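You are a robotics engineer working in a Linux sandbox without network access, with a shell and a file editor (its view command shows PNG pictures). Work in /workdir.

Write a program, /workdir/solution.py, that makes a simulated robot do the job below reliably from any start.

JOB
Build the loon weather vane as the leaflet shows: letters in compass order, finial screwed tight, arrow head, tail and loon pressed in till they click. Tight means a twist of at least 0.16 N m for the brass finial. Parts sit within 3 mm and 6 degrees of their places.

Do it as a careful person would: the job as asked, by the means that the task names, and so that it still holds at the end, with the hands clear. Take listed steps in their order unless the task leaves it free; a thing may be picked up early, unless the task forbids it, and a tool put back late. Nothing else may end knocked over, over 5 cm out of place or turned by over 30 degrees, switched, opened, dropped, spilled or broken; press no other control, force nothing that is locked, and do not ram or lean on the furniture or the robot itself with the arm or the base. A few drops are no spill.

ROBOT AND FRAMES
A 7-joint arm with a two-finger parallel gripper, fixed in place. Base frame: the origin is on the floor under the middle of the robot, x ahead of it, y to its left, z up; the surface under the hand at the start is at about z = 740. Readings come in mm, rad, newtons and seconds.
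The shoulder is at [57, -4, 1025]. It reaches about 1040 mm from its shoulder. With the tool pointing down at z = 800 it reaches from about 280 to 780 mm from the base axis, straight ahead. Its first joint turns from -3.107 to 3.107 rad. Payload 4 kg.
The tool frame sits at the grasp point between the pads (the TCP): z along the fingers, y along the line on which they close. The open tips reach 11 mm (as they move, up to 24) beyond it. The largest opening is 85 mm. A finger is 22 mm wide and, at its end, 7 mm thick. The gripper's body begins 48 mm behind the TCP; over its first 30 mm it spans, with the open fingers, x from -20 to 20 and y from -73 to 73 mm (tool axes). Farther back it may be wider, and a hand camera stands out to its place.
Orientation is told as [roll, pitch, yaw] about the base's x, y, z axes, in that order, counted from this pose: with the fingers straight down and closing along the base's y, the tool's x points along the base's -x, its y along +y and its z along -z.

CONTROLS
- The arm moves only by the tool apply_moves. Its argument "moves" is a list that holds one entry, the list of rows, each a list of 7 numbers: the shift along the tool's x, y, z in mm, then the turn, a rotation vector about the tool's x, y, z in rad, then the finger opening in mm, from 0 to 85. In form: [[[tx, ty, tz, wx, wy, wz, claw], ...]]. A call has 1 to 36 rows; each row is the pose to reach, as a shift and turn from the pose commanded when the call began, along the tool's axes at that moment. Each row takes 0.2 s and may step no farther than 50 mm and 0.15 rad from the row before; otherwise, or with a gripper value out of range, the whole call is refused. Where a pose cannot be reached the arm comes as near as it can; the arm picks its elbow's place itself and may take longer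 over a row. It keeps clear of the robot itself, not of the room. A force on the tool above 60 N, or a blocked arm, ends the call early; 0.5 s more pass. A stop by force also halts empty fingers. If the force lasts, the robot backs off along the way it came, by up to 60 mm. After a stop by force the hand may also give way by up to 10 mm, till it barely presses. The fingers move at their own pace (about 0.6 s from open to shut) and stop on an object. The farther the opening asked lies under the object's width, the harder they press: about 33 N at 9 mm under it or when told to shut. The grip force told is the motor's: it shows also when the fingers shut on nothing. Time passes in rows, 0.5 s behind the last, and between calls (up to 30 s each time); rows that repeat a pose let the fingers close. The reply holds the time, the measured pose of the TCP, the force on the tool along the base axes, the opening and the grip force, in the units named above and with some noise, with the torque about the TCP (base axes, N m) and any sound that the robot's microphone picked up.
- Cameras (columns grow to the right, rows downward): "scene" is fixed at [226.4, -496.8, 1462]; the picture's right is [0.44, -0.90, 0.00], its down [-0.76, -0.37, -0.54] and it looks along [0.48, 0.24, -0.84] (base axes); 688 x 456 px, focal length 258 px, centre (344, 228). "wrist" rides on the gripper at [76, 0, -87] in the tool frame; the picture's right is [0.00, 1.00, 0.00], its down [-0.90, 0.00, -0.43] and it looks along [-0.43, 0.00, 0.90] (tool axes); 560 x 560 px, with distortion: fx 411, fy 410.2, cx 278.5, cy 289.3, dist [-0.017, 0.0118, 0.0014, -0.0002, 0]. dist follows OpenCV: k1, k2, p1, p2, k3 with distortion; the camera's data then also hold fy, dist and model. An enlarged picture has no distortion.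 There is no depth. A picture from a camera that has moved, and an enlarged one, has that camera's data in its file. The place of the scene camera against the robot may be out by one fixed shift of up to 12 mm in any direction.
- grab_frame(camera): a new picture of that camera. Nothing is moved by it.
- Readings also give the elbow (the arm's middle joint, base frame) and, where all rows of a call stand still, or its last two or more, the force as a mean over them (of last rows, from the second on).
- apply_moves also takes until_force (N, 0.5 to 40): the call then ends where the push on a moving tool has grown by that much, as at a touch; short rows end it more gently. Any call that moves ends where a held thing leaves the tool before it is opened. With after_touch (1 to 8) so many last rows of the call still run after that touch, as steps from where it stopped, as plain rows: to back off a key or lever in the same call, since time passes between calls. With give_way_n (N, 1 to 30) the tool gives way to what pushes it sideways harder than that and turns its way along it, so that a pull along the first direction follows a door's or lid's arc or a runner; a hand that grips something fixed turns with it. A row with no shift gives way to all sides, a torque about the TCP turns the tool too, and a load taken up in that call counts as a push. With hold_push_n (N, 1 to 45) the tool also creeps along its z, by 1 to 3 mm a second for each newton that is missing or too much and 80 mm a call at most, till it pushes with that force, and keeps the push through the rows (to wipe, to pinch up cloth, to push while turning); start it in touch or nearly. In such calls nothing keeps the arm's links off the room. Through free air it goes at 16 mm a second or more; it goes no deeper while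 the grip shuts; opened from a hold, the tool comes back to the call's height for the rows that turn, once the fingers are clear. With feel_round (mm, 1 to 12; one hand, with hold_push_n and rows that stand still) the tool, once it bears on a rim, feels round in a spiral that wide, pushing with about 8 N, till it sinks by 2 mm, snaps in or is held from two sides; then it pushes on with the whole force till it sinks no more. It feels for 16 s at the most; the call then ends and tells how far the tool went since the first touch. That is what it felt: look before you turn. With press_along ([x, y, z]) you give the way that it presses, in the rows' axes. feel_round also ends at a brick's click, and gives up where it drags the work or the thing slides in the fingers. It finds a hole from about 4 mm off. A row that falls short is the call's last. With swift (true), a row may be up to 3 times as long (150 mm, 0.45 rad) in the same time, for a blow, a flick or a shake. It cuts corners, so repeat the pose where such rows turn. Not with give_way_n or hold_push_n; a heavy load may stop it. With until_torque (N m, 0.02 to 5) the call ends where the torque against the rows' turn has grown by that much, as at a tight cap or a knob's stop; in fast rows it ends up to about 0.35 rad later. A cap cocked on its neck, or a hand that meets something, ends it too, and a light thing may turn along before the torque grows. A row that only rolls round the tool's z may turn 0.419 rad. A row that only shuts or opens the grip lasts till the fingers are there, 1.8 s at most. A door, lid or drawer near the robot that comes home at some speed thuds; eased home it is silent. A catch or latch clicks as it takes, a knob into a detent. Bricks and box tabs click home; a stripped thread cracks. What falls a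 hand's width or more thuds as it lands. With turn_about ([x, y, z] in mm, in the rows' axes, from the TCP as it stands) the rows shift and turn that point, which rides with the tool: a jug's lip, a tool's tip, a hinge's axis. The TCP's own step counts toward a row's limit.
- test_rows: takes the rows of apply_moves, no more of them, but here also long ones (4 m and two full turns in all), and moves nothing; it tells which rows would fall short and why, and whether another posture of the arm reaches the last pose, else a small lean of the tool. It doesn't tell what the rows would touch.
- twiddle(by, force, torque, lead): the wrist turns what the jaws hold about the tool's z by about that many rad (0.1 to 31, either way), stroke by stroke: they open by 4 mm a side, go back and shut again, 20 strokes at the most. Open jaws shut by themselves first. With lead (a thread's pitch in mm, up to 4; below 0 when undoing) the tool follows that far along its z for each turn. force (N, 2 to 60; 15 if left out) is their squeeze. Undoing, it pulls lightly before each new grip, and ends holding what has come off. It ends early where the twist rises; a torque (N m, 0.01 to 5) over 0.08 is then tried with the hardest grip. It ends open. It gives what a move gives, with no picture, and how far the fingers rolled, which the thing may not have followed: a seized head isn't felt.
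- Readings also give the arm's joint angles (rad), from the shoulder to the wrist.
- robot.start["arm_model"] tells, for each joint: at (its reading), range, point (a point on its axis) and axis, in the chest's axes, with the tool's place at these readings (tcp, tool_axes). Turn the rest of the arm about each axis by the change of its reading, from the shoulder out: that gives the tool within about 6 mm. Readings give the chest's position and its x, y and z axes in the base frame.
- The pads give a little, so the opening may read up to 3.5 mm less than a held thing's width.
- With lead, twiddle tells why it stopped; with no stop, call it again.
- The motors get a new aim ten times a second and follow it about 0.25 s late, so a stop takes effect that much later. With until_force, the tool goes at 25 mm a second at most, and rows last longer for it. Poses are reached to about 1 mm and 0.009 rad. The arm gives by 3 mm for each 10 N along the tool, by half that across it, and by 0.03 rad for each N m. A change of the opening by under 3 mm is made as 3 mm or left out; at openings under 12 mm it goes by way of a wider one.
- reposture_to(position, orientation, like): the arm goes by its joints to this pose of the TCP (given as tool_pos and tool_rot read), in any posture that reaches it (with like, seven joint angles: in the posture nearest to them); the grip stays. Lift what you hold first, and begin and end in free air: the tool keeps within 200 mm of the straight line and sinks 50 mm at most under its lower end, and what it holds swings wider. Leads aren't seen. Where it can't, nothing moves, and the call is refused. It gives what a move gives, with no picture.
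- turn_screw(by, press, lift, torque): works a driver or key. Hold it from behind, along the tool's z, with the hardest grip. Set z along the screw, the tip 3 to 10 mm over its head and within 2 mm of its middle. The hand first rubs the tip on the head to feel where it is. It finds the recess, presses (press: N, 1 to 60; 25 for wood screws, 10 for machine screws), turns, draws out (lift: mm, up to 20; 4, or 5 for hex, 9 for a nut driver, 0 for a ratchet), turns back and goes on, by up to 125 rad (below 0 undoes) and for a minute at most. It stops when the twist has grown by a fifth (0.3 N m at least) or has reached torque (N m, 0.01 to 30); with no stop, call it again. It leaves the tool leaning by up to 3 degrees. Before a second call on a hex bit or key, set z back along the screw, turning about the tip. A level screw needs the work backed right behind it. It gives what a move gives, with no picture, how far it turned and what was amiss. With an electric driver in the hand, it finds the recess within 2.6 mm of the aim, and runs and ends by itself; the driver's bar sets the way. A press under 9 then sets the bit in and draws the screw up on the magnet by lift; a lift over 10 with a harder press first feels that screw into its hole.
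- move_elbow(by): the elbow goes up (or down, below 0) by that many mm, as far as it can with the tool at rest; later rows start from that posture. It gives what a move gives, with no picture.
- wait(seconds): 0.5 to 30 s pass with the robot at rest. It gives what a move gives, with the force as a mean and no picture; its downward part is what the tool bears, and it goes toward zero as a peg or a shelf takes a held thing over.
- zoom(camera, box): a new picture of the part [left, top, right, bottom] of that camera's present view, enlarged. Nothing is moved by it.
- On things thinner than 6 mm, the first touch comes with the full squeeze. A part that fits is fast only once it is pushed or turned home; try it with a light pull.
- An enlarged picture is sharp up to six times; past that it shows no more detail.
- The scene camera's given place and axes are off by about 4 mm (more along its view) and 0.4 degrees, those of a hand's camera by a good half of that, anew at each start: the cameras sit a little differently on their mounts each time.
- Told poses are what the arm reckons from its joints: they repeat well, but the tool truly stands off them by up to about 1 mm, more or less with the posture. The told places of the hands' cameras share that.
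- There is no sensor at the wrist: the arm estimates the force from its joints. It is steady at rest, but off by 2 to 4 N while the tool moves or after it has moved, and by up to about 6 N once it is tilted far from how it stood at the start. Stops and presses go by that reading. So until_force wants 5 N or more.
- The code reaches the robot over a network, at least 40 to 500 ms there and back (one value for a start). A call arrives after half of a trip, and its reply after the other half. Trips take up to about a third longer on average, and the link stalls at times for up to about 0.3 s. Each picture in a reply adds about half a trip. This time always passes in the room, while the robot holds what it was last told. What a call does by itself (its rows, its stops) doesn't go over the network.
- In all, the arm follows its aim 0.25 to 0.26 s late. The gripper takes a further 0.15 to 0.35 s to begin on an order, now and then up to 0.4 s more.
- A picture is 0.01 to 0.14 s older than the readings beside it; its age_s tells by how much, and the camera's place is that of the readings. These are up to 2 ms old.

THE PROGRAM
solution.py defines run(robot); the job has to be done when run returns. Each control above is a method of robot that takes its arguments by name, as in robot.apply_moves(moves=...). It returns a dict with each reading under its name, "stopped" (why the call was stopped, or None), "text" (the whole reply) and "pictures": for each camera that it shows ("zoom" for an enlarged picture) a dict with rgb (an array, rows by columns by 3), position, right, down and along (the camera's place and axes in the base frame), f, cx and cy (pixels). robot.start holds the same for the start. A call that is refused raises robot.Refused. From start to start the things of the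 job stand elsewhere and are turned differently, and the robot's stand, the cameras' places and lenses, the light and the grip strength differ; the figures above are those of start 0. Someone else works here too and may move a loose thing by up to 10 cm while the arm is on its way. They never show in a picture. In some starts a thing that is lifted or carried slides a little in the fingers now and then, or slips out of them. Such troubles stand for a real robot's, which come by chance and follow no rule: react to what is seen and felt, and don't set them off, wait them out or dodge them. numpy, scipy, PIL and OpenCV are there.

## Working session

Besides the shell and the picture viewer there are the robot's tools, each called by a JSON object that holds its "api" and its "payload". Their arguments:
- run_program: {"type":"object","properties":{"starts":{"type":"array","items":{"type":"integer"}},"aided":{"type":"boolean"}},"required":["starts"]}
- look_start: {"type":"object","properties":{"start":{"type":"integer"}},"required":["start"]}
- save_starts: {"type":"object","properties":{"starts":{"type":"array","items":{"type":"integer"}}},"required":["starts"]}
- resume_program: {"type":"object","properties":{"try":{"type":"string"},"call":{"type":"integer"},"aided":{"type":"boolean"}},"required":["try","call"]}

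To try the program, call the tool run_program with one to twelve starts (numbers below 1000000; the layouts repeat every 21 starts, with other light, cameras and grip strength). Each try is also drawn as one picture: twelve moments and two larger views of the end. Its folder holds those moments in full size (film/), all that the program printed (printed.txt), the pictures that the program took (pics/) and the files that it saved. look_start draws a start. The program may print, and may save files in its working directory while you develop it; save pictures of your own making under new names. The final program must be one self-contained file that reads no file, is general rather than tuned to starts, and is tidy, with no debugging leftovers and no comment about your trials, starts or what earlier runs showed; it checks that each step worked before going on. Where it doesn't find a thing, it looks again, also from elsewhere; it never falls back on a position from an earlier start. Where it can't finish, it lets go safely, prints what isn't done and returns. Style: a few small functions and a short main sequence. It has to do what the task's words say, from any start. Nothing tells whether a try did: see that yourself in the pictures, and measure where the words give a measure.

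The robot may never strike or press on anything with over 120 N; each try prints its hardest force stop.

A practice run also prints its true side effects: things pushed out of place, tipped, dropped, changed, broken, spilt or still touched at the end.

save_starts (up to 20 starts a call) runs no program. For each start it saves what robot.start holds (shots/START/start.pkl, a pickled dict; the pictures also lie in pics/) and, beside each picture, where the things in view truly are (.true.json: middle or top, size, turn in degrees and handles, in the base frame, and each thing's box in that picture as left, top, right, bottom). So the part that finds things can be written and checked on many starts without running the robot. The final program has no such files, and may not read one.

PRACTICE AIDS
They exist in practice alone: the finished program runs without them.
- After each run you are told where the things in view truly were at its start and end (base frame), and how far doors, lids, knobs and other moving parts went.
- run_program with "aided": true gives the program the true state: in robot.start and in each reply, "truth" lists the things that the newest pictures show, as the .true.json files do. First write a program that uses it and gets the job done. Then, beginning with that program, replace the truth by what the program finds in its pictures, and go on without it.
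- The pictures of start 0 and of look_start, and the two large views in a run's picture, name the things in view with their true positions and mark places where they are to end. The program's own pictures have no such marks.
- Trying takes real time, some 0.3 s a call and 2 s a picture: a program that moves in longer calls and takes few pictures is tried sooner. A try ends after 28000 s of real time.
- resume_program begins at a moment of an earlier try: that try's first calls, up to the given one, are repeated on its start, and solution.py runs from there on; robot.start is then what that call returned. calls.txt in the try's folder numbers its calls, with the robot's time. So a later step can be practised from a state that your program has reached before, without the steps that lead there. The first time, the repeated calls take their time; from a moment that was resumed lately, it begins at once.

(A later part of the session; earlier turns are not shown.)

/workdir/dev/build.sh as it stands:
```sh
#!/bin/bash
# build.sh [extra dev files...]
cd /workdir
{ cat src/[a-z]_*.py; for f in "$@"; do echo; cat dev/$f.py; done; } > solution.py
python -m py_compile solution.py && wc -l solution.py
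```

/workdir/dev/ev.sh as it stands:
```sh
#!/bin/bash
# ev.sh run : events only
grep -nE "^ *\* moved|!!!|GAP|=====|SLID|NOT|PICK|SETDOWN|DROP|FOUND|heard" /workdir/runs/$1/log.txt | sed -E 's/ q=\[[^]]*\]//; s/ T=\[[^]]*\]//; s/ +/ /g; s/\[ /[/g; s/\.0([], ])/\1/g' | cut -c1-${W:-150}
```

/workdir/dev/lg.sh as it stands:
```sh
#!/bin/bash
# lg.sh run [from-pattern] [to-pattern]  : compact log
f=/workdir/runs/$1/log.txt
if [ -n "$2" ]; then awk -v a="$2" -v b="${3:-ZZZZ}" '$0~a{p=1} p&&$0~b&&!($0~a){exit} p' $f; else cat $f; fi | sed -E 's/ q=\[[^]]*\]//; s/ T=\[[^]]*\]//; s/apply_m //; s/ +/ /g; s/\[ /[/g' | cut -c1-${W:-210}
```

```bash
cd /workdir; sed -n '196,254p' runs/024_start5/log.txt | sed -E 's/ q=\[[^]]*\]//; s/ T=\[[^]]*\]//; s/apply_m //; s/ +/ /g; s/\[ /[/g' | cut -c1-190 | awk 'NR<26 || NR%3==0'; sed -n '779,815p' runs/024_start5/log.txt | sed -E 's/ q=\[[^]]*\]//; s/ T=\[[^]]*\]//; s/apply_m //; s/ +/ /g; s/\[ /[/g' | cut -c1-190
```

```text
===== S cpu=127
PICK S cost=0.52 at=[-1.24 0. 37.43] w=8 lean=7
#153 t=299 n=2 p=[705.9 -222.7 919.1] F=[-1.8 1.4 -0.3] g=21.9/0.0 
#154 t=307 n=33 p=[602.5 -12.6 875.8] F=[-1.7 1. 1.5] g=21.9/0.1 
 fit071 S q=0.74 d=[0. -0.52 0. ] w=[0. -0. 0.22] at=[594.74 -20.91 780.5 ] yaw=-135.8 true=[594.0, -21.0, 780.0] -135.0 0
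#156 t=308 n=4 p=[598.5 -17. 835.8] F=[-1.7 0.2 0.5] g=21.9/0.0 
 fit072 S q=0.68 d=[-0.32 -0.12 0. ] w=[0. -0. 0.29] at=[594.41 -21.04 780.5 ] yaw=-135.5 true=[594.0, -21.0, 780.0] -135.0 0
#158 t=312 n=10 {'until_force': 10} p=[595.6 -19.8 802. ] F=[-1.2 1.9 2.4] g=21.9/0.1 
#159 t=313 n=2 p=[595.7 -19.8 802.1] F=[-1.2 1.9 2.7] g=7.7/45.1 
 fit073 S q=0.73 d=[-2.25 -0.08 3.33] w=[-0.01 0.24 -0.01] at=[595.76 -19.92 776.9 ] yaw=-135.4 true=[594.0, -21.0, 781.0] -135.0 0
#161 t=315 n=6 p=[595.7 -19.7 836.9] F=[-1.3 3.2 -0.6] g=0.0/35.4 stopped in row 5: the held thing left the tool; the commanded pose is now the measured one {'stopped in row 5': 'the held th
 * moved N [643.0, 29.0, 780.0] -135.0 0 -> [647.0, 32.0, 782.0] -135.0 12
 * in hand S [-30.57 1.37 58.38] tilt=98 yaw=41.0 belief=[-1.12 -0. 21.64]
!!! Setback: the S slipped out of the fingers
===== stock cpu=128
#162 t=318 n=14 p=[615.9 -20.1 1159.3] F=[-2.3 1.6 -0.8] g=0.0/35.4 
#163 t=320 n=2 p=[616. -20.1 1159. ] F=[-2.3 1.5 -1. ] g=84.8/0.0 
#164 t=329 n=32 p=[532.8 -129.9 1140.2] F=[-2.7 -0.1 1.5] g=84.8/0.1 
#165 t=330 move_el n=0 {'by': 200} p=[532.6 -129.4 1139.4] F=[-2.7 -0.6 2.4] g=84.8/0.1 {'out of reach, approached as far as the arm can': 'row 1'}
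#166 t=331 wait n=0 {'seconds': 0.5} p=[532.7 -129.5 1139.5] F=[-2.5 -0.7 2.4] g=84.8/0.1 
#175 t=339 n=27 p=[549.6 32. 1139.7] F=[-1.3 0.2 -0.5] g=84.8/0.1 
===== find_lost ['S'] fallen {'S'} cpu=130
 match S [(0.2, [614.0, -1.0, 757.0], 141), (0.18, [611.0, -4.0, 757.0], -153), (0.18, [630.0, 15.0, 757.0], 130)]
#184 t=353 n=31 p=[522.1 74.7 880.8] F=[-1.5 -0.2 1. ] g=84.8/0.0 
#185 t=354 move_el n=0 {'by': 200} p=[522.1 74.9 880.9] F=[-1.8 -0.5 0.2] g=84.8/0.0 {'out of reach, approached as far as the arm can': 'row 1'}
#188 t=364 n=36 p=[635.9 -117.9 881.8] F=[-2.4 1.4 2. ] g=84.8/0.1 
 fit075 S q=0.30 d=[-2.63 1.55 -0. ] w=[-0. 0. 0.] at=[607.99 -1.45 757. ] yaw=100.8 true=[611.0, -3.0, 775.0] 42.0 98
 fit078 S q=0.26 d=[-0.41 -0.16 -0. ] w=[0. -0. -0.] at=[612.64 0.33 757. ] yaw=-44.7 true=[611.0, -3.0, 775.0] 42.0 98
 fit081 S q=0.27 d=[-2.67 1.92 -0. ] w=[0. -0. 0.] at=[617.83 18.05 757. ] yaw=120.6 true=[611.0, -3.0, 775.0] 42.0 98
 fit084 S q=0.23 d=[0.5 -0.26 0. ] w=[-0. -0. -0.] at=[627.89 14.33 757. ] yaw=-37.0 true=[611.0, -3.0, 775.0] 42.0 98
 fit087 S q=0.23 d=[0.19 0.19 -0. ] w=[-0. 0. 0.] at=[612.18 0.7 770.5 ] yaw=44.2 true=[611.0, -3.0, 775.0] 42.0 98
 fit090 S q=0.20 d=[0.51 -0.67 -0. ] w=[0. 0. 0.] at=[619. -7.28 770.5 ] yaw=-134.3 true=[611.0, -3.0, 775.0] 42.0 98
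 fit093 S q=0.32 d=[0.22 1.55 -0. ] w=[-0. 0. 0.] at=[626.64 12.27 769.28] yaw=174.4 true=[611.0, -3.0, 775.0] 42.0 98
 fit096 S q=0.35 d=[3. -0.79 0. ] w=[0. 0. 0.] at=[614.16 -3.96 772.37] yaw=4.9 true=[611.0, -3.0, 775.0] 42.0 98
 fit099 S q=0.28 d=[2.61 -1.54 0. ] w=[0. -0. 0.] at=[616.07 -1.09 772.44] yaw=-39.4 true=[611.0, -3.0, 775.0] 42.0 98
 fit102 S q=0.32 d=[0.13 0.03 -0. ] w=[-0. 0. 0.] at=[624.36 14.72 766.39] yaw=-85.9 true=[611.0, -3.0, 775.0] 42.0 98
 FOUND {'S': [611.1, -0.6, 772.8]} left []
===== S cpu=302
PICK S cost=2.54 at=[11.96 -0. 26.43] w=8 lean=82
#542 t=914 n=2 p=[635.5 -118.2 882. ] F=[-3.2 0.5 0.7] g=22.4/0.1 
#543 t=920 n=25 p=[620.9 5.4 858.4] F=[-3.2 -0.1 -0.2] g=22.4/0.0 
 fit506 S q=0.66 d=[-0.49 -2.4 0. ] w=[0. 0. 0.38] at=[610.64 -3.02 772.76] yaw=27.7 true=[611.0, -3.0, 775.0] 42.0 98
#545 t=922 n=4 p=[620.1 3.4 818.3] F=[-2.2 0.1 1.9] g=22.4/0.0 
 fit507 S q=0.71 d=[-0.46 -0.35 0. ] w=[-0. 0. 0.14] at=[610.19 -3.37 772.76] yaw=27.8 true=[611.0, -3.0, 775.0] 42.0 98
#547 t=925 n=10 {'until_force': 10} p=[618.6 4.8 783. ] F=[-2.7 0.6 2.7] g=22.4/0.0 
#548 t=927 n=2 p=[618.7 4.7 783. ] F=[-2.8 0.5 2.6] g=7.7/44.8 
 * moved S [611.0, -3.0, 775.0] 42.0 98 -> [611.0, -3.0, 775.0] 29.0 97
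 fit508 S q=0.64 d=[-4.33 -0.05 1.09] w=[-0.01 16.66 0. ] at=[606.98 -6.29 768.24] yaw=-122.1 true=[611.0, -3.0, 775.0] 29.0 97
 SLID d=[-4.33 -0.05 1.09] w=[-0.01 16.66 0. ] belief=[-16.06 -0.05 14.77]
#550 t=929 n=6 p=[618.2 4.5 818.5] F=[-1.5 -1. 0.6] g=7.7/44.6 
 * moved N [647.0, 32.0, 782.0] -135.0 12 -> [644.0, 30.0, 781.0] -135.0 2
 * in hand S [-11.1 -0.24 8.51] tilt=97 yaw=29.0 belief=[-16.06 -0.05 14.77]
SETDOWN S [126.64 -534.29 762.7 ] False
#551 t=936 n=30 p=[152.3 -508.5 792.9] F=[-3.5 2.1 0.2] g=7.7/44.5 
 * moved N [644.0, 30.0, 781.0] -135.0 2 -> [644.0, 29.0, 780.0] -135.0 0
 fit509 S q=0.86 d=[-0.18 -0.03 3.19] w=[-0. -17.98 0.01] at=[138.31 -521.86 785.31] yaw=40.0 true=[143.0, -517.0, 788.0] 40.0 114
 SLID d=[-0.18 -0.03 3.19] w=[-0. -17.98 0.01] belief=[-16.32 -0.09 12.87]
#553 t=939 n=6 p=[150.3 -511.9 780.4] F=[-2.2 1.3 0.4] g=7.7/44.8 
 * in hand S [-9.73 -0.44 8.14] tilt=96 yaw=21.0 belief=[-16.32 -0.09 12.87]
#554 t=940 n=4 p=[150. -512.1 780.1] F=[-2.8 1. 1. ] g=7.7/44.7 
#555 t=942 n=8 {'until_force': 6} p=[150.2 -511.9 768.5] F=[-1.1 -0.2 3. ] g=7.7/45.1 stopped in row 7: the force on the tool changed by as much as was asked; the commanded pose now lies on 
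#556 t=944 wait n=0 {'seconds': 0.6} p=[150.2 -511.9 768.5] F=[-1.1 -0.1 2.8] g=7.7/45.0 
 fit510 S q=0.83 d=[1.38 0.01 -1.08] w=[-0. 1.02 0. ] at=[139.54 -521.89 756.05] yaw=27.1 true=[142.0, -519.0, 760.0] 26.0 96
 GAP -5.4
#558 t=946 n=2 p=[150.2 -511.9 768.5] F=[-1.2 -0.1 2.7] g=16.8/0.1 
 * moved S [142.0, -519.0, 760.0] 26.0 96 -> [142.0, -519.0, 757.0] -134.0 90
#559 t=948 n=6 p=[150.4 -514.1 808.3] F=[-1.5 2.4 -0.6] g=16.8/0.1 
PICK S cost=0.95 at=[6.73 -0. 34.73] w=8 lean=45
#560 t=952 n=2 p=[150.4 -514.1 808.3] F=[-1.6 2.2 -0.7] g=21.6/0.2 
#561 t=958 n=22 p=[194.9 -468.1 810.9] F=[-1.2 3.8 0.5] g=21.6/0.0 
 fit511 S q=0.47 d=[-2.01 -2.15 0. ] w=[-0. -0. -0.77] at=[136.18 -524.85 760.61] yaw=26.5 true=[142.0, -519.0, 757.0] -134.0 90
!!! Setback: the S isn't where it was
===== stock cpu=312
```

```bash
cd /workdir; for r in 3 4 5 10 19 6 7; do echo "== $r"; grep -E "^===== (W|S|E|N|head|tail|loon|finial|shaft|ring|sleeve|cross|large|small)|GAP|!!!" runs/024_start$r/log.txt | sed -E 's/ cpu=.*//; s/===== /|/; s/ +GAP//; s/!!! Setback: the/!/' | tr '\n' ' ' | cut -c1-900; echo; done
```

```text
== 3
|large ball  -0.5 |cross  -0.2 |W  -6.0 |S  -5.9 |E  -5.9 |N  -6.5 |small ball  -0.7 |sleeve  -0.0 |shaft  -0.5 |ring  0.2 |finial  0.6  -0.5  6.7 |head  -4.5 |tail ! shaft isn't where it was |tail ! shaft isn't where it was  -5.0 |tail !!! Setback: can't bring the tail to its place as it is held |tail !!! Setback: can't bring the tail to its place as it is held  -4.9 |tail ! shaft isn't where it was |tail ! shaft isn't where it was  -5.1 |tail  -3.8 |loon  -1.1 !!! The weather vane is built. 

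== 4
|large ball  0.3 |cross ! cross isn't where it was |cross  -0.7 |W  -6.4 |S  -6.1 |E  -5.2 |N  -6.4 |small ball  -0.5 |sleeve  0.3 |shaft  -0.5 |ring  0.0 |finial  1.6  -0.9  6.7 |head  4.3  4.9  4.9  5.1  -2.9 |tail  -4.1 |loon  -1.7 !!! The weather vane is built. 

== 5
|large ball  0.3 |cross  0.0 |W  -5.5 |S ! S slipped out of the fingers !!! Setback: can't find the S !!! Setback: can't find the S !!! Setback: can't find the S |S  -5.4 ! S isn't where it was |S  -4.6  5.6  5.7  -6.6 |E  -5.1 |N  -5.1 |small ball  0.7 |sleeve ! sleeve slipped out of the fingers |sleeve  0.7 |shaft  0.5 |ring  -0.2 |finial  -2.0  6.0 |head  -4.2 |tail  -4.1 |loon  -1.1 !!! The weather vane is built. 

== 10
|large ball  -0.4 |cross  -0.5 |W  -5.8 |S  -6.7 |E !!! Setback: can't bring the E to its place as it is held |E !!! Setback: can't bring the E to its place as it is held  2.8 |E ! E isn't where it was |E  -0.4 ! E slipped out of the fingers |E  -5.2 |N  -6.4 |small ball  -0.2 |sleeve  0.0 |shaft ! shaft slipped out of the fingers |shaft  -0.3 |ring  0.1 |finial  -2.6  6.5 |head  -5.0 |tail  -4.1 |loon  -1.5 !!! The weather vane is built. 

== 19
|large ball  -1.8 |cross  -0.0 |W  -6.1 |S  -5.7 |E  6.3  -6.4 |N  -5.7 |small ball  -0.1 |sleeve  0.2 |shaft  -0.6 |ring  0.5 |finial  -1.7 ! finial isn't where it was |finial  0.4  -2.1  6.5 |head  -7.6 |tail  9.5 ! shaft isn't where it was |tail  -7.1 |loon  -1.0 !!! The weather vane is built. 

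== 6
|large ball  1.1 |cross  -1.1 |W  -6.4 |S  -6.0 |E  -6.0 |N  -6.6 |small ball  -0.1 |sleeve  -0.3 |shaft  -0.2 |ring  1.1 |finial  0.0  -1.1 !!! Setback: can't bring the finial to its place as it is held |finial !!! Setback: can't bring the finial to its place as it is held  0.7 |finial  6.5 |head  -4.4 |tail  8.6 ! shaft isn't where it was |tail ! shaft isn't where it was  -5.4 |tail ! shaft isn't where it was |tail ! shaft isn't where it was  -5.1 !!! Not done: tail, loon 

== 7
|large ball ! large ball isn't where it was |large ball  -0.1 |cross  0.1 |W  -5.7 |S  -5.8 |E  -5.8 |N  -6.0 |small ball  0.3 |sleeve  0.4 |shaft  36.5  0.3 |ring  -0.1 |finial  0.1  -2.6  6.1 |head  -3.7 |tail ! shaft isn't where it was |tail ! shaft isn't where it was  -5.0 |tail ! shaft isn't where it was |tail ! shaft isn't where it was  -5.0 !!! Not done: tail, loon 
```

```bash
cd /workdir; W=175 dev/lg.sh 024_start4 "===== head" "===== tail" | grep -v "wait\|n=4 \|n=5 " | head -60;  W=175 dev/lg.sh 024_start7 "===== shaft" "===== ring" | grep  "fit\|GAP\|hand\|until" | head -30
```

```text
===== head cpu=236
PICK head cost=1.14 at=[26. 0. 7.97] w=8 lean=0
#451 t=1101 n=2 p=[542.5 340. 1033.9] F=[0.7 -0.2 -2.3] g=21.8/0.0 
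#452 t=1107 n=25 p=[478.7 -100.2 868.4] F=[1.9 0.6 1.2] g=21.8/0.0 
 fit155 head q=0.82 d=[-0.44 1.29 -0. ] w=[-0. 0. -2.39] at=[477.75 -91.1 777.38] yaw=-87.3 true=[478.0, -92.0, 777.0] -87.0 2
 fit156 head q=0.81 d=[-0.17 0.29 -0. ] w=[0. 0. -0.03] at=[477.59 -90.81 777.38] yaw=-87.3 true=[478.0, -92.0, 777.0] -87.0 2
#456 t=1113 n=10 {'until_force': 10} p=[477.9 -94.5 793.2] F=[0.1 0.8 0.1] g=21.8/0.0 
#457 t=1114 n=2 p=[478. -94.6 793.4] F=[0.1 0.5 0.1] g=8.2/43.5 
 fit157 head q=0.83 d=[-4.67 -0.15 5.33] w=[0. -4.4 -0. ] at=[477.74 -85.61 772.52] yaw=-87.4 true=[478.0, -92.0, 777.0] -87.0 2
 SLID d=[-4.67 -0.15 5.33] w=[0. -4.4 -0. ] belief=[-8.11 -0.15 21.24]
#459 t=1117 n=6 p=[477.5 -94.5 828.2] F=[1.1 0. -0.7] g=8.2/42.9 
 * in hand head [-1.84 0.39 16.29] tilt=2 yaw=-87.0 belief=[-8.11 -0.15 21.24]
#460 t=1125 n=36 p=[387.9 343.5 1027. ] F=[1.1 -0.2 -0.2] g=8.2/42.9 
#462 t=1129 move_el n=0 {'by': 200} p=[377.6 354.3 1030.2] F=[0.8 0.6 -1.4] g=8.2/42.2 {'out of reach, approached as far as the arm can': 'row 1'}
 fit158 head q=0.96 d=[0.58 0.01 -0.62] w=[-0. 0.72 -0. ] at=[383.41 353.47 1008.93] yaw=174.5 true=[378.0, 354.0, 1013.0] 175.0 5
 fit159 shaft q=0.73 d=[-1.12 0.61 0.38] w=[0.1 -0.8 -0.34] at=[543.72 338.7 941.89] yaw=174.1 true=[543.0, 339.0, 941.0] 175.0 0
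 * in hand head [-1.03 0.21 16.67] tilt=5 yaw=175.0 belief=[-8.11 -0.15 21.24]
 fit160 head q=0.95 d=[0.24 0.02 -0.29] w=[0. 0.47 -0.01] at=[386.35 355.04 986.16] yaw=174.5 true=[380.0, 356.0, 991.0] 175.0 5
 * in hand head [-1.25 0.23 16.85] tilt=5 yaw=175.0 belief=[-8.11 -0.15 21.24]
#470 t=1139 n=7 p=[384.6 395.8 1027.8] F=[2.8 0.9 -1. ] g=8.2/42.9 
 * in hand head [-0.64 0.18 16.8 ] tilt=5 yaw=175.0 belief=[-8.11 -0.15 21.24]
 * in hand head [-1.14 0.12 16.56] tilt=5 yaw=175.0 belief=[-8.11 -0.15 21.24]
 fit161 shaft q=0.78 d=[-1.39 0.04 0.01] w=[0.09 0.32 0.35] at=[544.05 339.24 941.53] yaw=174.4 true=[543.0, 339.0, 941.0] 175.0 0
 fit162 head q=0.95 d=[1.22 -0.04 -1.14] w=[0. 0.62 -0.01] at=[385.31 355.17 986.96] yaw=174.5 true=[380.0, 356.0, 991.0] 175.0 5
 * in hand head [-1.21 -0.45 16.25] tilt=5 yaw=174.0 belief=[-8.11 -0.15 21.24]
#476 t=1149 n=19 {'until_force': 8} p=[380.7 355.7 965.5] F=[0.2 -1. 0.8] g=8.2/42.7 stopped in row 15: the force on the tool changed by as much as was asked; the commanded po
 * moved ring [543.0, 340.0, 960.0] 78.0 0 -> [542.0, 340.0, 960.0] 78.0 2
 fit163 head q=0.93 d=[2.42 -0.11 -2.41] w=[-0. 0.87 -0. ] at=[384.92 354.09 946.28] yaw=174.5 true=[381.0, 355.0, 949.0] 175.0 5
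 GAP 4.3
#479 t=1155 n=12 {'until_force': 20} p=[380.4 354.6 1006.8] F=[0.8 1.4 -0.8] g=8.2/43.0 
 * moved ring [542.0, 340.0, 960.0] 78.0 2 -> [543.0, 340.0, 960.0] 78.0 0
 * in hand head [-0.87 0.41 16.78] tilt=5 yaw=175.0 belief=[-8.11 -0.15 21.24]
 fit164 head q=0.96 d=[0.77 -0.02 -0.95] w=[0. 1.06 -0.01] at=[386.41 354.33 1007.66] yaw=174.5 true=[381.0, 355.0, 1012.0] 175.0 5
 SLID d=[0.77 -0.02 -0.95] w=[0. 1.06 -0.01] belief=[-7.17 -0.17 20.44]
 fit165 shaft q=0.71 d=[-0.94 0.25 0.34] w=[-0.01 -1.28 -0.36] at=[543.58 339.08 941.86] yaw=174.1 true=[543.0, 340.0, 941.0] 175.0 0
 * in hand head [-1.51 -0.4 16.54] tilt=4 yaw=174.0 belief=[-7.17 -0.17 20.44]
 fit166 head q=0.95 d=[-0.34 0.03 0.39] w=[0. -0.6 -0.01] at=[386.84 355.71 986.43] yaw=174.2 true=[381.0, 356.0, 991.0] 174.0 4
 * in hand head [-1.55 -0.27 16.84] tilt=4 yaw=174.0 belief=[-7.17 -0.17 20.44]
#487 t=1165 n=7 p=[385. 395.7 1007.5] F=[1. -0.4 -1.4] g=8.2/42.9 
 * in hand head [-0.98 0.18 16.47] tilt=4 yaw=174.0 belief=[-7.17 -0.17 20.44]
 * in hand head [-1.33 0.52 16.85] tilt=4 yaw=174.0 belief=[-7.17 -0.17 20.44]
 fit167 shaft q=0.81 d=[-1.29 0.11 0.04] w=[0.11 0.41 0.62] at=[543.93 339.18 941.56] yaw=174.7 true=[543.0, 340.0, 941.0] 175.0 0
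 fit168 head q=0.95 d=[-0.54 0.04 0.54] w=[0. -0.6 -0.01] at=[387.12 355.75 986.57] yaw=174.2 true=[381.0, 357.0, 991.0] 174.0 4
 * in hand head [-1.29 -0.48 16.15] tilt=4 yaw=174.0 belief=[-7.17 -0.17 20.44]
#493 t=1176 n=19 {'until_force': 8} p=[381. 355.1 964.9] F=[0.8 1.3 1.6] g=8.2/43.4 stopped in row 16: the force on the tool changed by as much as was asked; the commanded pos
 * moved ring [543.0, 340.0, 960.0] 78.0 0 -> [543.0, 340.0, 960.0] 78.0 2
 fit169 head q=0.92 d=[1.25 -0.05 -1.18] w=[-0. -0.16 0. ] at=[385.85 353.2 945.64] yaw=174.8 true=[381.0, 354.0, 949.0] 175.0 4
 GAP 4.9
#496 t=1181 n=12 {'until_force': 20} p=[381.2 354.1 1006.7] F=[0.3 0.1 -1.6] g=8.2/43.0 
 * moved ring [543.0, 340.0, 960.0] 78.0 2 -> [543.0, 340.0, 960.0] 78.0 0
 * in hand head [-0.86 -0.08 16.68] tilt=4 yaw=175.0 belief=[-7.17 -0.17 20.44]
 fit170 head q=0.94 d=[-0.34 0.03 0.47] w=[-0. -0.57 0. ] at=[387.22 353.42 1005.95] yaw=174.8 true=[381.0, 354.0, 1011.0] 175.0 4
 fit171 shaft q=0.67 d=[-1.06 0.43 0.39] w=[0.01 -1.95 -0.44] at=[543.68 338.9 941.91] yaw=174.3 true=[543.0, 340.0, 941.0] 175.0 0
 * in hand head [-1.69 0.14 16.63] tilt=4 yaw=174.0 belief=[-7.17 -0.17 20.44]
 fit172 head q=0.96 d=[-0.37 0.04 0.5 ] w=[0. -0.7 -0.01] at=[387.64 355.18 986.43] yaw=174.3 true=[382.0, 356.0, 991.0] 174.0 4
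 * in hand head [-0.99 -0.2 16.17] tilt=4 yaw=174.0 belief=[-7.17 -0.17 20.44]
#504 t=1192 n=7 p=[385.4 395.8 1027.8] F=[-0.2 0.7 -0.2] g=8.2/42.8 
 * in hand head [-1.58 0.22 16.74] tilt=4 yaw=174.0 belief=[-7.17 -0.17 20.44]
 * in hand head [-1.85 0.49 16.52] tilt=4 yaw=174.0 belief=[-7.17 -0.17 20.44]
 fit173 shaft q=0.76 d=[-1.53 0.13 -0.02] w=[0.11 0.7 0.63] at=[544.18 339.15 941.49] yaw=174.9 true=[543.0, 340.0, 941.0] 175.0 0
 fit117 shaft q=0.83 d=[0.43 0.25 0. ] w=[0. -0. -0.12] at=[803.35 309.12 754. ] yaw=-105.0 true=[804.0, 309.0, 754.0] -105.0 0
 fit118 shaft q=0.83 d=[0.03 -0.35 -0. ] w=[0. -0. -0.06] at=[803.38 308.77 754. ] yaw=-105.1 true=[804.0, 309.0, 754.0] -105.0 0
#324 t=690 n=11 {'until_force': 10} p=[793.5 272. 766.2] F=[-0.3 -0.2 0.2] g=22.4/0.0 
 fit119 shaft q=0.69 d=[-0.04 0.09 0.19] w=[-0.02 -0.15 0.05] at=[803.5 308.79 753.74] yaw=-105.0 true=[804.0, 309.0, 754.0] -105.0 0
 * in hand shaft [27.59 -0.03 30.43] tilt=0 yaw=-105.0 belief=[26.75 -0. 29.91]
 fit120 shaft q=0.79 d=[0.02 0. -0.13] w=[-0.01 0.5 0.01] at=[448.37 528.77 1022.7 ] yaw=-102.3 true=[449.0, 530.0, 1022.0] -102.0 0
 * in hand shaft [27.86 -0.29 30.47] tilt=0 yaw=-102.0 belief=[26.75 -0. 29.91]
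 fit121 shaft q=0.79 d=[-0.02 -0. -0.1 ] w=[-0. 0.45 0. ] at=[448.03 526.68 1003.25] yaw=-101.8 true=[448.0, 528.0, 1003.0] -102.0 0
 * in hand shaft [27.49 0.2 30.25] tilt=0 yaw=-102.0 belief=[26.75 -0. 29.91]
 * in hand shaft [27.15 0.14 30.4 ] tilt=0 yaw=-102.0 belief=[26.75 -0. 29.91]
 * in hand shaft [27.9 0.73 30.38] tilt=0 yaw=-102.0 belief=[26.75 -0. 29.91]
 fit122 mast q=0.85 d=[0.13 -0.14 -0.19] w=[-0. -0. -0.] at=[447.6 526.94 858.25] yaw=-10.8 true=[448.0, 528.0, 858.0] -12.0 0
 fit123 shaft q=0.78 d=[-0.01 -0.01 -0.1 ] w=[-0. 0.53 0. ] at=[448.03 526.91 1003.2 ] yaw=-101.6 true=[449.0, 528.0, 1003.0] -102.0 0
 * in hand shaft [27.74 0.28 30.05] tilt=0 yaw=-102.0 belief=[26.75 -0. 29.91]
#339 t=720 n=16 {'until_force': 8} p=[439.8 489.9 989.5] F=[0.5 -0.1 -0.4] g=8.0/43.0 stopped in row 6: the force on the tool changed by as much as was asked; the commanded po
 fit124 shaft q=0.76 d=[-0.15 0.02 0.16] w=[0. -0.3 0. ] at=[447.65 527.12 976.84] yaw=-102.1 true=[448.0, 528.0, 977.0] -102.0 0
 GAP 36.5
#342 t=727 n=9 {'until_force': 20} p=[440.2 489. 1015.3] F=[-0.3 -0.7 -1. ] g=8.0/42.9 
 * in hand shaft [27.58 0.6 30.19] tilt=0 yaw=-102.0 belief=[26.75 -0. 29.91]
 fit125 shaft q=0.79 d=[-0.02 0.01 -0.08] w=[-0. 0.41 0.01] at=[447.04 527.17 1023.11] yaw=-101.6 true=[448.0, 528.0, 1023.0] -102.0 0
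 * in hand shaft [27.56 0.65 29.89] tilt=1 yaw=-102.0 belief=[26.75 -0. 29.91]
 fit126 shaft q=0.78 d=[-0.03 0. -0.1 ] w=[-0. 0.52 0. ] at=[447.21 526.41 1002.93] yaw=-102.1 true=[448.0, 527.0, 1003.0] -102.0 1
 * in hand shaft [27.66 0.08 30.3 ] tilt=1 yaw=-102.0 belief=[26.75 -0. 29.91]
 * in hand shaft [28.1 0.59 30.56] tilt=1 yaw=-102.0 belief=[26.75 -0. 29.91]
 * in hand shaft [27.46 0.52 30.41] tilt=1 yaw=-102.0 belief=[26.75 -0. 29.91]
 fit127 mast q=0.88 d=[0.06 -0.16 0.3 ] w=[0. -0. -0.] at=[447.67 526.77 858.55] yaw=-10.8 true=[448.0, 528.0, 858.0] -12.0 0
 fit128 shaft q=0.79 d=[-0.01 -0. -0.11] w=[-0. 0.51 0. ] at=[447.31 526.22 1002.46] yaw=-102.1 true=[448.0, 527.0, 1002.0] -102.0 1
 * in hand shaft [27.3 0.46 30.39] tilt=0 yaw=-102.0 belief=[26.75 -0. 29.91]
#354 t=752 n=16 {'until_force': 8} p=[439.8 489.4 953.5] F=[1.1 0.1 1.7] g=8.0/43.1 stopped in row 14: the force on the tool changed by as much as was asked; the commanded pos
 fit129 shaft q=0.80 d=[-0.01 -0. -0.01] w=[-0. 0.26 0.01] at=[447.65 526.8 941.47] yaw=-102.0 true=[448.0, 528.0, 941.0] -102.0 0
```

```bash
cd /workdir; dev/build.sh debug; df -h /workdir | tail -1; du -sh runs
```

```text
1957 solution.py
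/dev/vda        252G   11G   71G  14% /
9.1G	runs
```

{"api": "run_program", "payload": {"starts": [6,7,1,0,2,8], "aided": true}}

```text
start 6: the program ran to its end; ended at 1810 s after 1019 calls; force stops 0; side effects: none; picture: runs/025_start6/film.png
truly, at the start (base frame, mm): weather vane mast middle [657.0, -330.0, 858.0], turned -132.0 degrees; large copper ball middle [532.0, -254.0, 765.0], turned 62.0 degrees; compass cross middle [888.0, -147.0, 750.0], turned 65.0 degrees; north letter middle [631.0, -111.0, 780.0], turned -125.0 degrees; east letter middle [712.0, 3.0, 780.0], turned -125.0 degrees; south letter middle [591.0, -168.0, 780.0], turned -125.0 degrees; west letter middle [671.0, -54.0, 781.0], turned -125.0 degrees; small copper ball middle [680.0, -536.0, 758.0], turned -130.0 degrees; long brass sleeve middle [527.0, -401.0, 761.0], turned 22.0 degrees; arrow shaft middle [257.0, -599.0, 754.0], turned -136.0 degrees; white bearing ring middle [304.0, -440.0, 744.0], turned -15.0 degrees; brass finial middle [868.0, 94.0, 754.0], turned -85.0 degrees; arrow head middle [340.0, -604.0, 777.0], turned -157.0 degrees; loon figure middle [443.0, -560.0, 804.0], turned -157.0 degrees; arrow tail middle [548.0, -515.0, 776.0], turned -157.0 degrees; ornament holder middle [448.0, -557.0, 763.0], turned -157.0 degrees
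truly, at the end (base frame, mm): weather vane mast middle [657.0, -330.0, 858.0], turned -132.0 degrees; large copper ball middle [657.0, -330.0, 805.0], turned -85.0 degrees; compass cross middle [657.0, -330.0, 841.0], turned 138.0 degrees; north letter middle [730.0, -395.0, 866.0], turned -42.0 degrees; east letter middle [614.0, -380.0, 864.0], turned -111.0 degrees; south letter middle [583.0, -265.0, 866.0], turned -42.0 degrees; west letter middle [722.0, -257.0, 867.0], turned -132.0 degrees; small copper ball middle [657.0, -330.0, 869.0], turned -8.0 degrees; long brass sleeve middle [657.0, -330.0, 907.0], turned -35.0 degrees; arrow shaft middle [657.0, -330.0, 941.0], turned -131.0 degrees; white bearing ring middle [657.0, -330.0, 960.0], turned 169.0 degrees; brass finial middle [657.0, -330.0, 989.0], turned 95.0 degrees; arrow head middle [552.0, -449.0, 939.0], turned -132.0 degrees; loon figure middle [607.0, -387.0, 966.0], turned -131.0 degrees; arrow tail middle [765.0, -208.0, 938.0], turned -131.0 degrees; letter holder middle [651.0, -83.0, 752.0], turned -125.0 degrees
Setback: can't bring the N to its place as it is held
Setback: can't bring the N to its place as it is held
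Setback: the finial isn't where it was
Setback: the E has come off
Setback: can't find the E
Setback: can't find the E
Setback: can't find the E
Setback: can't find the E
Not done: E

start 7: the program ran to its end; ended at 1347 s after 554 calls; force stops 0; side effects: none; picture: runs/025_start7/film.png
truly, at the start (base frame, mm): weather vane mast middle [448.0, 528.0, 858.0], turned -12.0 degrees; large copper ball middle [651.0, 456.0, 765.0], turned -155.0 degrees; compass cross middle [249.0, 820.0, 750.0], turned -161.0 degrees; north letter middle [219.0, 492.0, 780.0], turned -46.0 degrees; east letter middle [122.0, 593.0, 780.0], turned -46.0 degrees; south letter middle [268.0, 442.0, 780.0], turned -46.0 degrees; west letter middle [170.0, 543.0, 781.0], turned -46.0 degrees; small copper ball middle [479.0, 268.0, 758.0], turned -175.0 degrees; long brass sleeve middle [460.0, 330.0, 761.0], turned -119.0 degrees; arrow shaft middle [804.0, 309.0, 754.0], turned -105.0 degrees; white bearing ring middle [695.0, 48.0, 744.0], turned 58.0 degrees; brass finial middle [25.0, 711.0, 754.0], turned -82.0 degrees; arrow head middle [715.0, 154.0, 777.0], turned -42.0 degrees; loon figure middle [631.0, 228.0, 804.0], turned -42.0 degrees; arrow tail middle [546.0, 304.0, 776.0], turned -42.0 degrees; letter holder middle [195.0, 518.0, 752.0], turned -46.0 degrees
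truly, at the end (base frame, mm): weather vane mast middle [448.0, 528.0, 858.0], turned -12.0 degrees; large copper ball middle [448.0, 528.0, 805.0], turned -31.0 degrees; compass cross middle [448.0, 528.0, 841.0], turned 78.0 degrees; north letter middle [544.0, 508.0, 866.0], turned -12.0 degrees; east letter middle [428.0, 432.0, 866.0], turned -102.0 degrees; south letter middle [351.0, 547.0, 866.0], turned -12.0 degrees; west letter middle [467.0, 624.0, 867.0], turned -102.0 degrees; small copper ball middle [448.0, 527.0, 869.0], turned 69.0 degrees; long brass sleeve middle [448.0, 528.0, 907.0], turned 96.0 degrees; arrow shaft middle [448.0, 528.0, 941.0], turned -102.0 degrees; white bearing ring middle [448.0, 528.0, 960.0], turned 89.0 degrees; brass finial middle [448.0, 528.0, 989.0], turned -165.0 degrees; arrow head middle [415.0, 374.0, 939.0], turned -102.0 degrees; loon figure middle [432.0, 454.0, 966.0], turned -102.0 degrees; arrow tail middle [482.0, 688.0, 938.0], turned -102.0 degrees
Setback: the large ball isn't where it was
The weather vane is built.

start 1: the program ran to its end; ended at 1206 s after 570 calls; force stops 0; side effects: none; picture: runs/025_start1/film.png
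truly, at the start (base frame, mm): weather vane mast middle [600.0, 229.0, 858.0], turned -78.0 degrees; large copper ball middle [752.0, 313.0, 765.0], turned 86.0 degrees; compass cross middle [680.0, 522.0, 750.0], turned -23.0 degrees; north letter middle [456.0, 409.0, 780.0], turned -93.0 degrees; east letter middle [463.0, 549.0, 780.0], turned -93.0 degrees; south letter middle [452.0, 339.0, 780.0], turned -93.0 degrees; west letter middle [459.0, 479.0, 781.0], turned -93.0 degrees; small copper ball middle [446.0, 131.0, 758.0], turned 43.0 degrees; long brass sleeve middle [490.0, 76.0, 761.0], turned -117.0 degrees; arrow shaft middle [739.0, -110.0, 754.0], turned -59.0 degrees; white bearing ring middle [453.0, -81.0, 744.0], turned 87.0 degrees; brass finial middle [494.0, 625.0, 754.0], turned -69.0 degrees; arrow head middle [600.0, -174.0, 777.0], turned -87.0 degrees; loon figure middle [593.0, -62.0, 804.0], turned -87.0 degrees; arrow tail middle [586.0, 52.0, 776.0], turned -87.0 degrees; letter holder middle [457.0, 444.0, 752.0], turned -93.0 degrees
truly, at the end (base frame, mm): weather vane mast middle [594.0, 228.0, 858.0], turned -79.0 degrees; large copper ball middle [594.0, 227.0, 805.0], turned 99.0 degrees; compass cross middle [595.0, 229.0, 841.0], turned 11.0 degrees; north letter middle [614.0, 133.0, 866.0], turned -80.0 degrees; east letter middle [498.0, 210.0, 866.0], turned -169.0 degrees; south letter middle [576.0, 325.0, 866.0], turned -79.0 degrees; west letter middle [691.0, 248.0, 867.0], turned -169.0 degrees; small copper ball middle [595.0, 228.0, 869.0], turned 27.0 degrees; long brass sleeve middle [595.0, 229.0, 907.0], turned -165.0 degrees; arrow shaft middle [595.0, 228.0, 941.0], turned -173.0 degrees; white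 bearing ring middle [595.0, 228.0, 960.0], turned -56.0 degrees; brass finial middle [594.0, 228.0, 989.0], turned -123.0 degrees; arrow head middle [438.0, 209.0, 939.0], turned -173.0 degrees; loon figure middle [519.0, 219.0, 966.0], turned -173.0 degrees; arrow tail middle [757.0, 248.0, 938.0], turned -173.0 degrees
Setback: the cross isn't where it was
The weather vane is built.

start 0: the program ran to its end; ended at 1179 s after 533 calls; force stops 0; side effects: none; picture: runs/025_start0/film.png
truly, at the start (base frame, mm): weather vane mast middle [612.0, -186.0, 858.0], turned -98.0 degrees; large copper ball middle [378.0, -157.0, 765.0], turned 32.0 degrees; compass cross middle [588.0, 171.0, 750.0], turned 76.0 degrees; north letter middle [397.0, 62.0, 780.0], turned -87.0 degrees; east letter middle [390.0, 202.0, 780.0], turned -87.0 degrees; south letter middle [401.0, -8.0, 780.0], turned -87.0 degrees; west letter middle [394.0, 132.0, 781.0], turned -87.0 degrees; small copper ball middle [391.0, -573.0, 758.0], turned 127.0 degrees; long brass sleeve middle [349.0, -644.0, 761.0], turned -143.0 degrees; arrow shaft middle [671.0, -542.0, 754.0], turned 123.0 degrees; white bearing ring middle [456.0, -236.0, 744.0], turned -138.0 degrees; brass finial middle [321.0, 89.0, 754.0], turned 122.0 degrees; arrow head middle [472.0, -619.0, 777.0], turned -97.0 degrees; loon figure middle [485.0, -507.0, 804.0], turned -97.0 degrees; arrow tail middle [499.0, -394.0, 776.0], turned -97.0 degrees; letter holder middle [395.0, 97.0, 752.0], turned -87.0 degrees
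truly, at the end (base frame, mm): weather vane mast middle [612.0, -186.0, 858.0], turned -98.0 degrees; large copper ball middle [612.0, -187.0, 805.0], turned -141.0 degrees; compass cross middle [612.0, -186.0, 841.0], turned -98.0 degrees; north letter middle [709.0, -200.0, 866.0], turned -8.0 degrees; east letter middle [599.0, -284.0, 866.0], turned -98.0 degrees; south letter middle [515.0, -173.0, 866.0], turned -8.0 degrees; west letter middle [626.0, -89.0, 867.0], turned -98.0 degrees; small copper ball middle [613.0, -187.0, 869.0], turned 0.0 degrees; long brass sleeve middle [613.0, -186.0, 907.0], turned -1.0 degrees; arrow shaft middle [613.0, -186.0, 941.0], turned -98.0 degrees; white bearing ring middle [613.0, -186.0, 960.0], turned -116.0 degrees; brass finial middle [612.0, -186.0, 989.0], turned -153.0 degrees; arrow head middle [589.0, -343.0, 939.0], turned -98.0 degrees; loon figure middle [601.0, -261.0, 966.0], turned -98.0 degrees; arrow tail middle [636.0, -25.0, 938.0], turned -98.0 degrees
The weather vane is built.

start 2: the program ran to its end; ended at 1155 s after 527 calls; force stops 0; side effects: none; picture: runs/025_start2/film.png
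truly, at the start (base frame, mm): weather vane mast middle [492.0, 305.0, 858.0], turned 98.0 degrees; large copper ball middle [326.0, 175.0, 765.0], turned 170.0 degrees; compass cross middle [604.0, 656.0, 750.0], turned 32.0 degrees; north letter middle [335.0, 475.0, 780.0], turned -90.0 degrees; east letter middle [335.0, 615.0, 780.0], turned -90.0 degrees; south letter middle [335.0, 405.0, 780.0], turned -90.0 degrees; west letter middle [335.0, 545.0, 781.0], turned -90.0 degrees; small copper ball middle [279.0, 19.0, 758.0], turned 119.0 degrees; long brass sleeve middle [335.0, -12.0, 761.0], turned -80.0 degrees; arrow shaft middle [590.0, 5.0, 754.0], turned 68.0 degrees; white bearing ring middle [358.0, 107.0, 744.0], turned -171.0 degrees; brass finial middle [271.0, 411.0, 754.0], turned 60.0 degrees; arrow head middle [468.0, -66.0, 777.0], turned -82.0 degrees; loon figure middle [452.0, 45.0, 804.0], turned -82.0 degrees; arrow tail middle [436.0, 158.0, 776.0], turned -82.0 degrees; letter holder middle [335.0, 510.0, 752.0], turned -90.0 degrees
truly, at the end (base frame, mm): weather vane mast middle [492.0, 305.0, 858.0], turned 98.0 degrees; large copper ball middle [492.0, 305.0, 805.0], turned 13.0 degrees; compass cross middle [492.0, 305.0, 841.0], turned 98.0 degrees; north letter middle [505.0, 209.0, 866.0], turned -82.0 degrees; east letter middle [395.0, 291.0, 866.0], turned -172.0 degrees; south letter middle [478.0, 402.0, 866.0], turned -82.0 degrees; west letter middle [589.0, 319.0, 867.0], turned -172.0 degrees; small copper ball middle [492.0, 305.0, 869.0], turned -36.0 degrees; long brass sleeve middle [492.0, 305.0, 907.0], turned 17.0 degrees; arrow shaft middle [492.0, 305.0, 941.0], turned -172.0 degrees; white bearing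 ring middle [492.0, 305.0, 960.0], turned 47.0 degrees; brass finial middle [492.0, 305.0, 989.0], turned -154.0 degrees; arrow head middle [335.0, 282.0, 939.0], turned -171.0 degrees; loon figure middle [417.0, 294.0, 966.0], turned -171.0 degrees; arrow tail middle [653.0, 328.0, 938.0], turned -172.0 degrees; ornament holder middle [451.0, 51.0, 763.0], turned -82.0 degrees
The weather vane is built.

start 8: the program ran to its end; ended at 1299 s after 554 calls; force stops 0; side effects: none; picture: runs/025_start8/film.png
truly, at the start (base frame, mm): weather vane mast middle [684.0, 129.0, 858.0], turned -90.0 degrees; large copper ball middle [526.0, 171.0, 765.0], turned -68.0 degrees; compass cross middle [729.0, 394.0, 750.0], turned -44.0 degrees; north letter middle [535.0, 375.0, 780.0], turned -90.0 degrees; east letter middle [535.0, 515.0, 780.0], turned -90.0 degrees; south letter middle [535.0, 305.0, 780.0], turned -90.0 degrees; west letter middle [535.0, 445.0, 781.0], turned -90.0 degrees; small copper ball middle [914.0, -179.0, 758.0], turned 114.0 degrees; long brass sleeve middle [550.0, 52.0, 761.0], turned -89.0 degrees; arrow shaft middle [774.0, -147.0, 754.0], turned 95.0 degrees; white bearing ring middle [549.0, 94.0, 744.0], turned -174.0 degrees; brass finial middle [470.0, 515.0, 754.0], turned -9.0 degrees; arrow head middle [538.0, -246.0, 777.0], turned -107.0 degrees; loon figure middle [570.0, -139.0, 804.0], turned -107.0 degrees; arrow tail middle [604.0, -30.0, 776.0], turned -107.0 degrees; ornament holder middle [572.0, -133.0, 763.0], turned -107.0 degrees
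truly, at the end (base frame, mm): weather vane mast middle [684.0, 129.0, 858.0], turned -90.0 degrees; large copper ball middle [684.0, 129.0, 805.0], turned 111.0 degrees; compass cross middle [684.0, 130.0, 841.0], turned -1.0 degrees; north letter middle [683.0, 32.0, 866.0], turned -91.0 degrees; east letter middle [586.0, 130.0, 866.0], turned 179.0 degrees; south letter middle [685.0, 228.0, 866.0], turned -91.0 degrees; west letter middle [782.0, 128.0, 867.0], turned 179.0 degrees; small copper ball middle [683.0, 129.0, 869.0], turned -143.0 degrees; long brass sleeve middle [684.0, 129.0, 907.0], turned -171.0 degrees; arrow shaft middle [684.0, 129.0, 941.0], turned 179.0 degrees; white bearing ring middle [684.0, 129.0, 960.0], turned 124.0 degrees; brass finial middle [684.0, 129.0, 989.0], turned 14.0 degrees; arrow head middle [526.0, 132.0, 939.0], turned 180.0 degrees; loon figure middle [608.0, 131.0, 966.0], turned 179.0 degrees; arrow tail middle [847.0, 127.0, 938.0], turned 179.0 degrees
Setback: the finial isn't where it was
The weather vane is built.
```

```bash
cd /workdir; W=170 dev/ev.sh 025_start6 | awk '/===== E/{p=1} p' | grep -v "FOUND {}\|find_lost\|moved ring\|moved shaft" | head -70
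```

```text
239:===== E cpu=153
240:PICK E cost=0.37 at=[0. 0. 34.97] w=8 lean=0
251: SLID d=[-4.21 0.01 7.11] w=[0. 0.66 0. ] belief=[-3.88 0.01 25.7 ]
270: * moved cross [657, -330, 842] 139 4 -> [656, -331, 842] 138 6
271: * moved S [583, -263, 862] -42 5 -> [581, -267, 865] -42 6
272: * moved W [722, -255, 862] -132 5 -> [719, -259, 877] -131 6
274: GAP -1.6
276: * moved cross [656, -331, 842] 138 6 -> [657, -331, 841] 138 0
277: * moved E [590, -406, 873] -132 1 -> [596, -397, 876] -132 17
278: * moved S [581, -267, 865] -42 6 -> [583, -265, 866] -42 0
279: * moved W [719, -259, 877] -131 6 -> [722, -257, 867] -132 0
282:===== N cpu=158
283:PICK N cost=1.89 at=[-1.8 0. 34.73] w=8 lean=15
297: SLID d=[-0.18 -0.03 0.66] w=[-0. 1.98 -0.01] belief=[-3.09 -0.03 18.46]
298:!!! Setback: can't bring the N to its place as it is held
299:===== stock cpu=162
302:===== N cpu=162
303:!!! Setback: can't bring the N to its place as it is held
304:SETDOWN N [631.49 -110.96 769. ] True
314: SLID d=[0.09 0. -0.32] w=[0. -0.55 0. ] belief=[-3.07 -0.03 18.11]
315: GAP -4.4
319:===== stock cpu=163
321:===== N cpu=163
322:PICK N cost=2.89 at=[-1.8 0. 34.73] w=8 lean=15
349: * moved cross [657, -331, 841] 138 0 -> [657, -331, 842] 138 4
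350: * moved E [596, -397, 876] -132 17 -> [598, -399, 877] -131 17
351: * moved S [583, -265, 866] -42 0 -> [585, -267, 873] -42 4
352: * moved W [722, -257, 867] -132 0 -> [723, -258, 867] -132 4
354: GAP -5.5
356: * moved cross [657, -331, 842] 138 4 -> [656, -330, 841] 138 0
357: * moved N [730, -396, 862] -42 0 -> [729, -396, 866] -42 0
358: * moved E [598, -399, 877] -131 17 -> [596, -398, 876] -132 17
359: * moved S [585, -267, 873] -42 4 -> [583, -265, 866] -42 0
360: * moved W [723, -258, 867] -132 4 -> [721, -257, 867] -132 0
363:===== small ball cpu=168
364:PICK small ball cost=0.94 at=[-5.81 0. 27.57] w=37 lean=30
396: GAP -0.2
400:===== sleeve cpu=178
401:PICK sleeve cost=0.91 at=[-3.6 0. 34.69] w=20 lean=22
429: GAP -0.0
433:===== shaft cpu=188
434:PICK shaft cost=1.20 at=[33.33 -0. 27.17] w=8 lean=15
462: GAP 0.3
466:===== ring cpu=201
467:PICK ring cost=1.51 at=[-2.6 0. 26.76] w=22 lean=7
500: GAP 0.6
504:===== finial cpu=207
505:PICK finial cost=3.20 at=[4.62 11.16 23. ] w=46 lean=0
508: * moved finial [868, 94, 754] -85 91 -> [816, 96, 754] 6 91
510:!!! Setback: the finial isn't where it was
511:===== stock cpu=210
523: FOUND {'finial': [816.3, 96.2, 753.7]} left []
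526:===== finial cpu=219
527:PICK finial cost=3.24 at=[4.62 11.16 23. ] w=46 lean=0
539:SETDOWN finial [444.86 -381.94 753.7 ] False
547: GAP -0.1
550:PICK finial cost=1.33 at=[-13.87 0. 26.74] w=27 lean=68
558: * moved finial [447, -405, 754] 5 90 -> [449, -405, 754] 5 91
563:SETDOWN finial [447.25 -404.82 740. ] True
568: SLID d=[-0.8 0.01 0.4 ] w=[-0. -2.63 -0. ] belief=[0.88 0.01 14.99]
576: GAP -0.9
579:PICK finial cost=5.77 at=[-0.49 0. 27.49] w=27 lean=4
594: SLID d=[-0.24 -0.01 3.36] w=[0.01 -0.07 0. ] belief=[-0.34 -0. 8.16]
616: GAP 7.2
622: * moved E [596, -398, 876] -132 17 -> [597, -398, 876] -132 19
627:===== head cpu=241
630:PICK head cost=1.52 at=[26. -0. 7.97] w=8 lean=0
661: GAP -3.7
662:#486 t=1071 apply_m n=13 {'until_force': 12} p=[551.1 -451.5 946.6] F=[2. 0.7 14.2] g=8.1/41.2 {'heard': 'snap'}
667:===== tail cpu=249
```

```bash
cd /workdir; grep -nE "moved mast|^=====|!!!" runs/025_start1/log.txt | sed -E 's/ +/ /g' | cut -c1-140 | head -40; grep -nE "moved shaft|shaft q=" runs/025_start1/log.txt | tail -12 | sed -E 's/ +/ /g' | cut -c1-170
```

```text
2:===== stock cpu=2
10:===== find_lost ['leaflet', 'mast', 'large ball', 'cross', 'W', 'S', 'E', 'N', 'small ball', 'sleeve', 'shaft', 'ring', 'finial', 'head',
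87:===== large ball cpu=120
121:===== cross cpu=125
127:!!! Setback: the cross isn't where it was
128:===== stock cpu=127
133:===== find_lost ['cross'] fallen set() cpu=130
136:===== cross cpu=171
172:===== W cpu=181
208:===== S cpu=186
244:===== E cpu=192
282: * moved mast [600.0, 229.0, 858.0] -78.0 0 -> [594.0, 228.0, 858.0] -79.0 0
344:===== N cpu=200
390:===== small ball cpu=206
430:===== sleeve cpu=217
464:===== shaft cpu=228
500:===== ring cpu=241
541:===== finial cpu=247
617:===== head cpu=264
660:===== tail cpu=271
708:===== loon cpu=277
770:!!! The weather vane is built.
494: fit136 shaft q=0.74 d=[0.01 0.13 0.04] w=[-0. -0.12 0.03] at=[594.68 228.6 941.25] yaw=-172.1 true=[595.0, 229.0, 941.0] -172.0 0
495: fit137 shaft q=0.75 d=[ 0.51 0.12 -0.46] w=[-0. -0.04 0.03] at=[595.18 228.68 941.71] yaw=-172.1 true=[595.0, 229.0, 941.0] -172.0 0
499: fit138 shaft q=0.82 d=[ 0.33 -0.15 -0.16] w=[ 0.08 -0.21 0.02] at=[594.53 228.58 941.92] yaw=-172.1 true=[595.0, 229.0, 941.0] -172.0 0
619: fit165 shaft q=0.75 d=[-0.11 -0.09 0.01] w=[-0.05 -0.14 0.02] at=[594.35 228.49 941.73] yaw=-172.1 true=[595.0, 229.0, 941.0] -172.0 0
645: fit172 shaft q=0.62 d=[-0.19 -0.24 -0.01] w=[ 0.06 0.32 -0.04] at=[594.4 228.65 941.71] yaw=-172.2 true=[595.0, 229.0, 941.0] -172.0 0
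650: * moved shaft [595.0, 229.0, 941.0] -172.0 0 -> [594.0, 228.0, 942.0] -172.0 3
664: fit175 shaft q=0.73 d=[ 0.08 -0.05 -0.03] w=[-0.05 2.23 -0.35] at=[594.16 228.42 941.69] yaw=-172.5 true=[594.0, 228.0, 942.0] -173.0 2
689: fit181 shaft q=0.73 d=[-0.23 0.03 0. ] w=[ 0.08 -2.17 0.09] at=[594.02 228.39 941.73] yaw=-172.4 true=[594.0, 228.0, 942.0] -173.0 2
712: fit184 shaft q=0.72 d=[-0.57 0.21 0.08] w=[-0.01 -1.6 -0.33] at=[594.85 228.26 941.8 ] yaw=-172.8 true=[594.0, 228.0, 942.0] -173.0 2
738: fit191 shaft q=0.67 d=[ 0.17 0.56 -0.02] w=[ 0.07 -1.9 -0.45] at=[594.16 227.8 941.7 ] yaw=-173.2 true=[594.0, 228.0, 942.0] -173.0 2
746: * moved shaft [594.0, 228.0, 942.0] -172.0 3 -> [595.0, 228.0, 942.0] -173.0 1
759: fit194 shaft q=0.70 d=[-0.23 0.17 0.02] w=[ 0.02 -0.41 0.2 ] at=[594.5 228.24 941.74] yaw=-173.0 true=[595.0, 228.0, 941.0] -173.0 0
```

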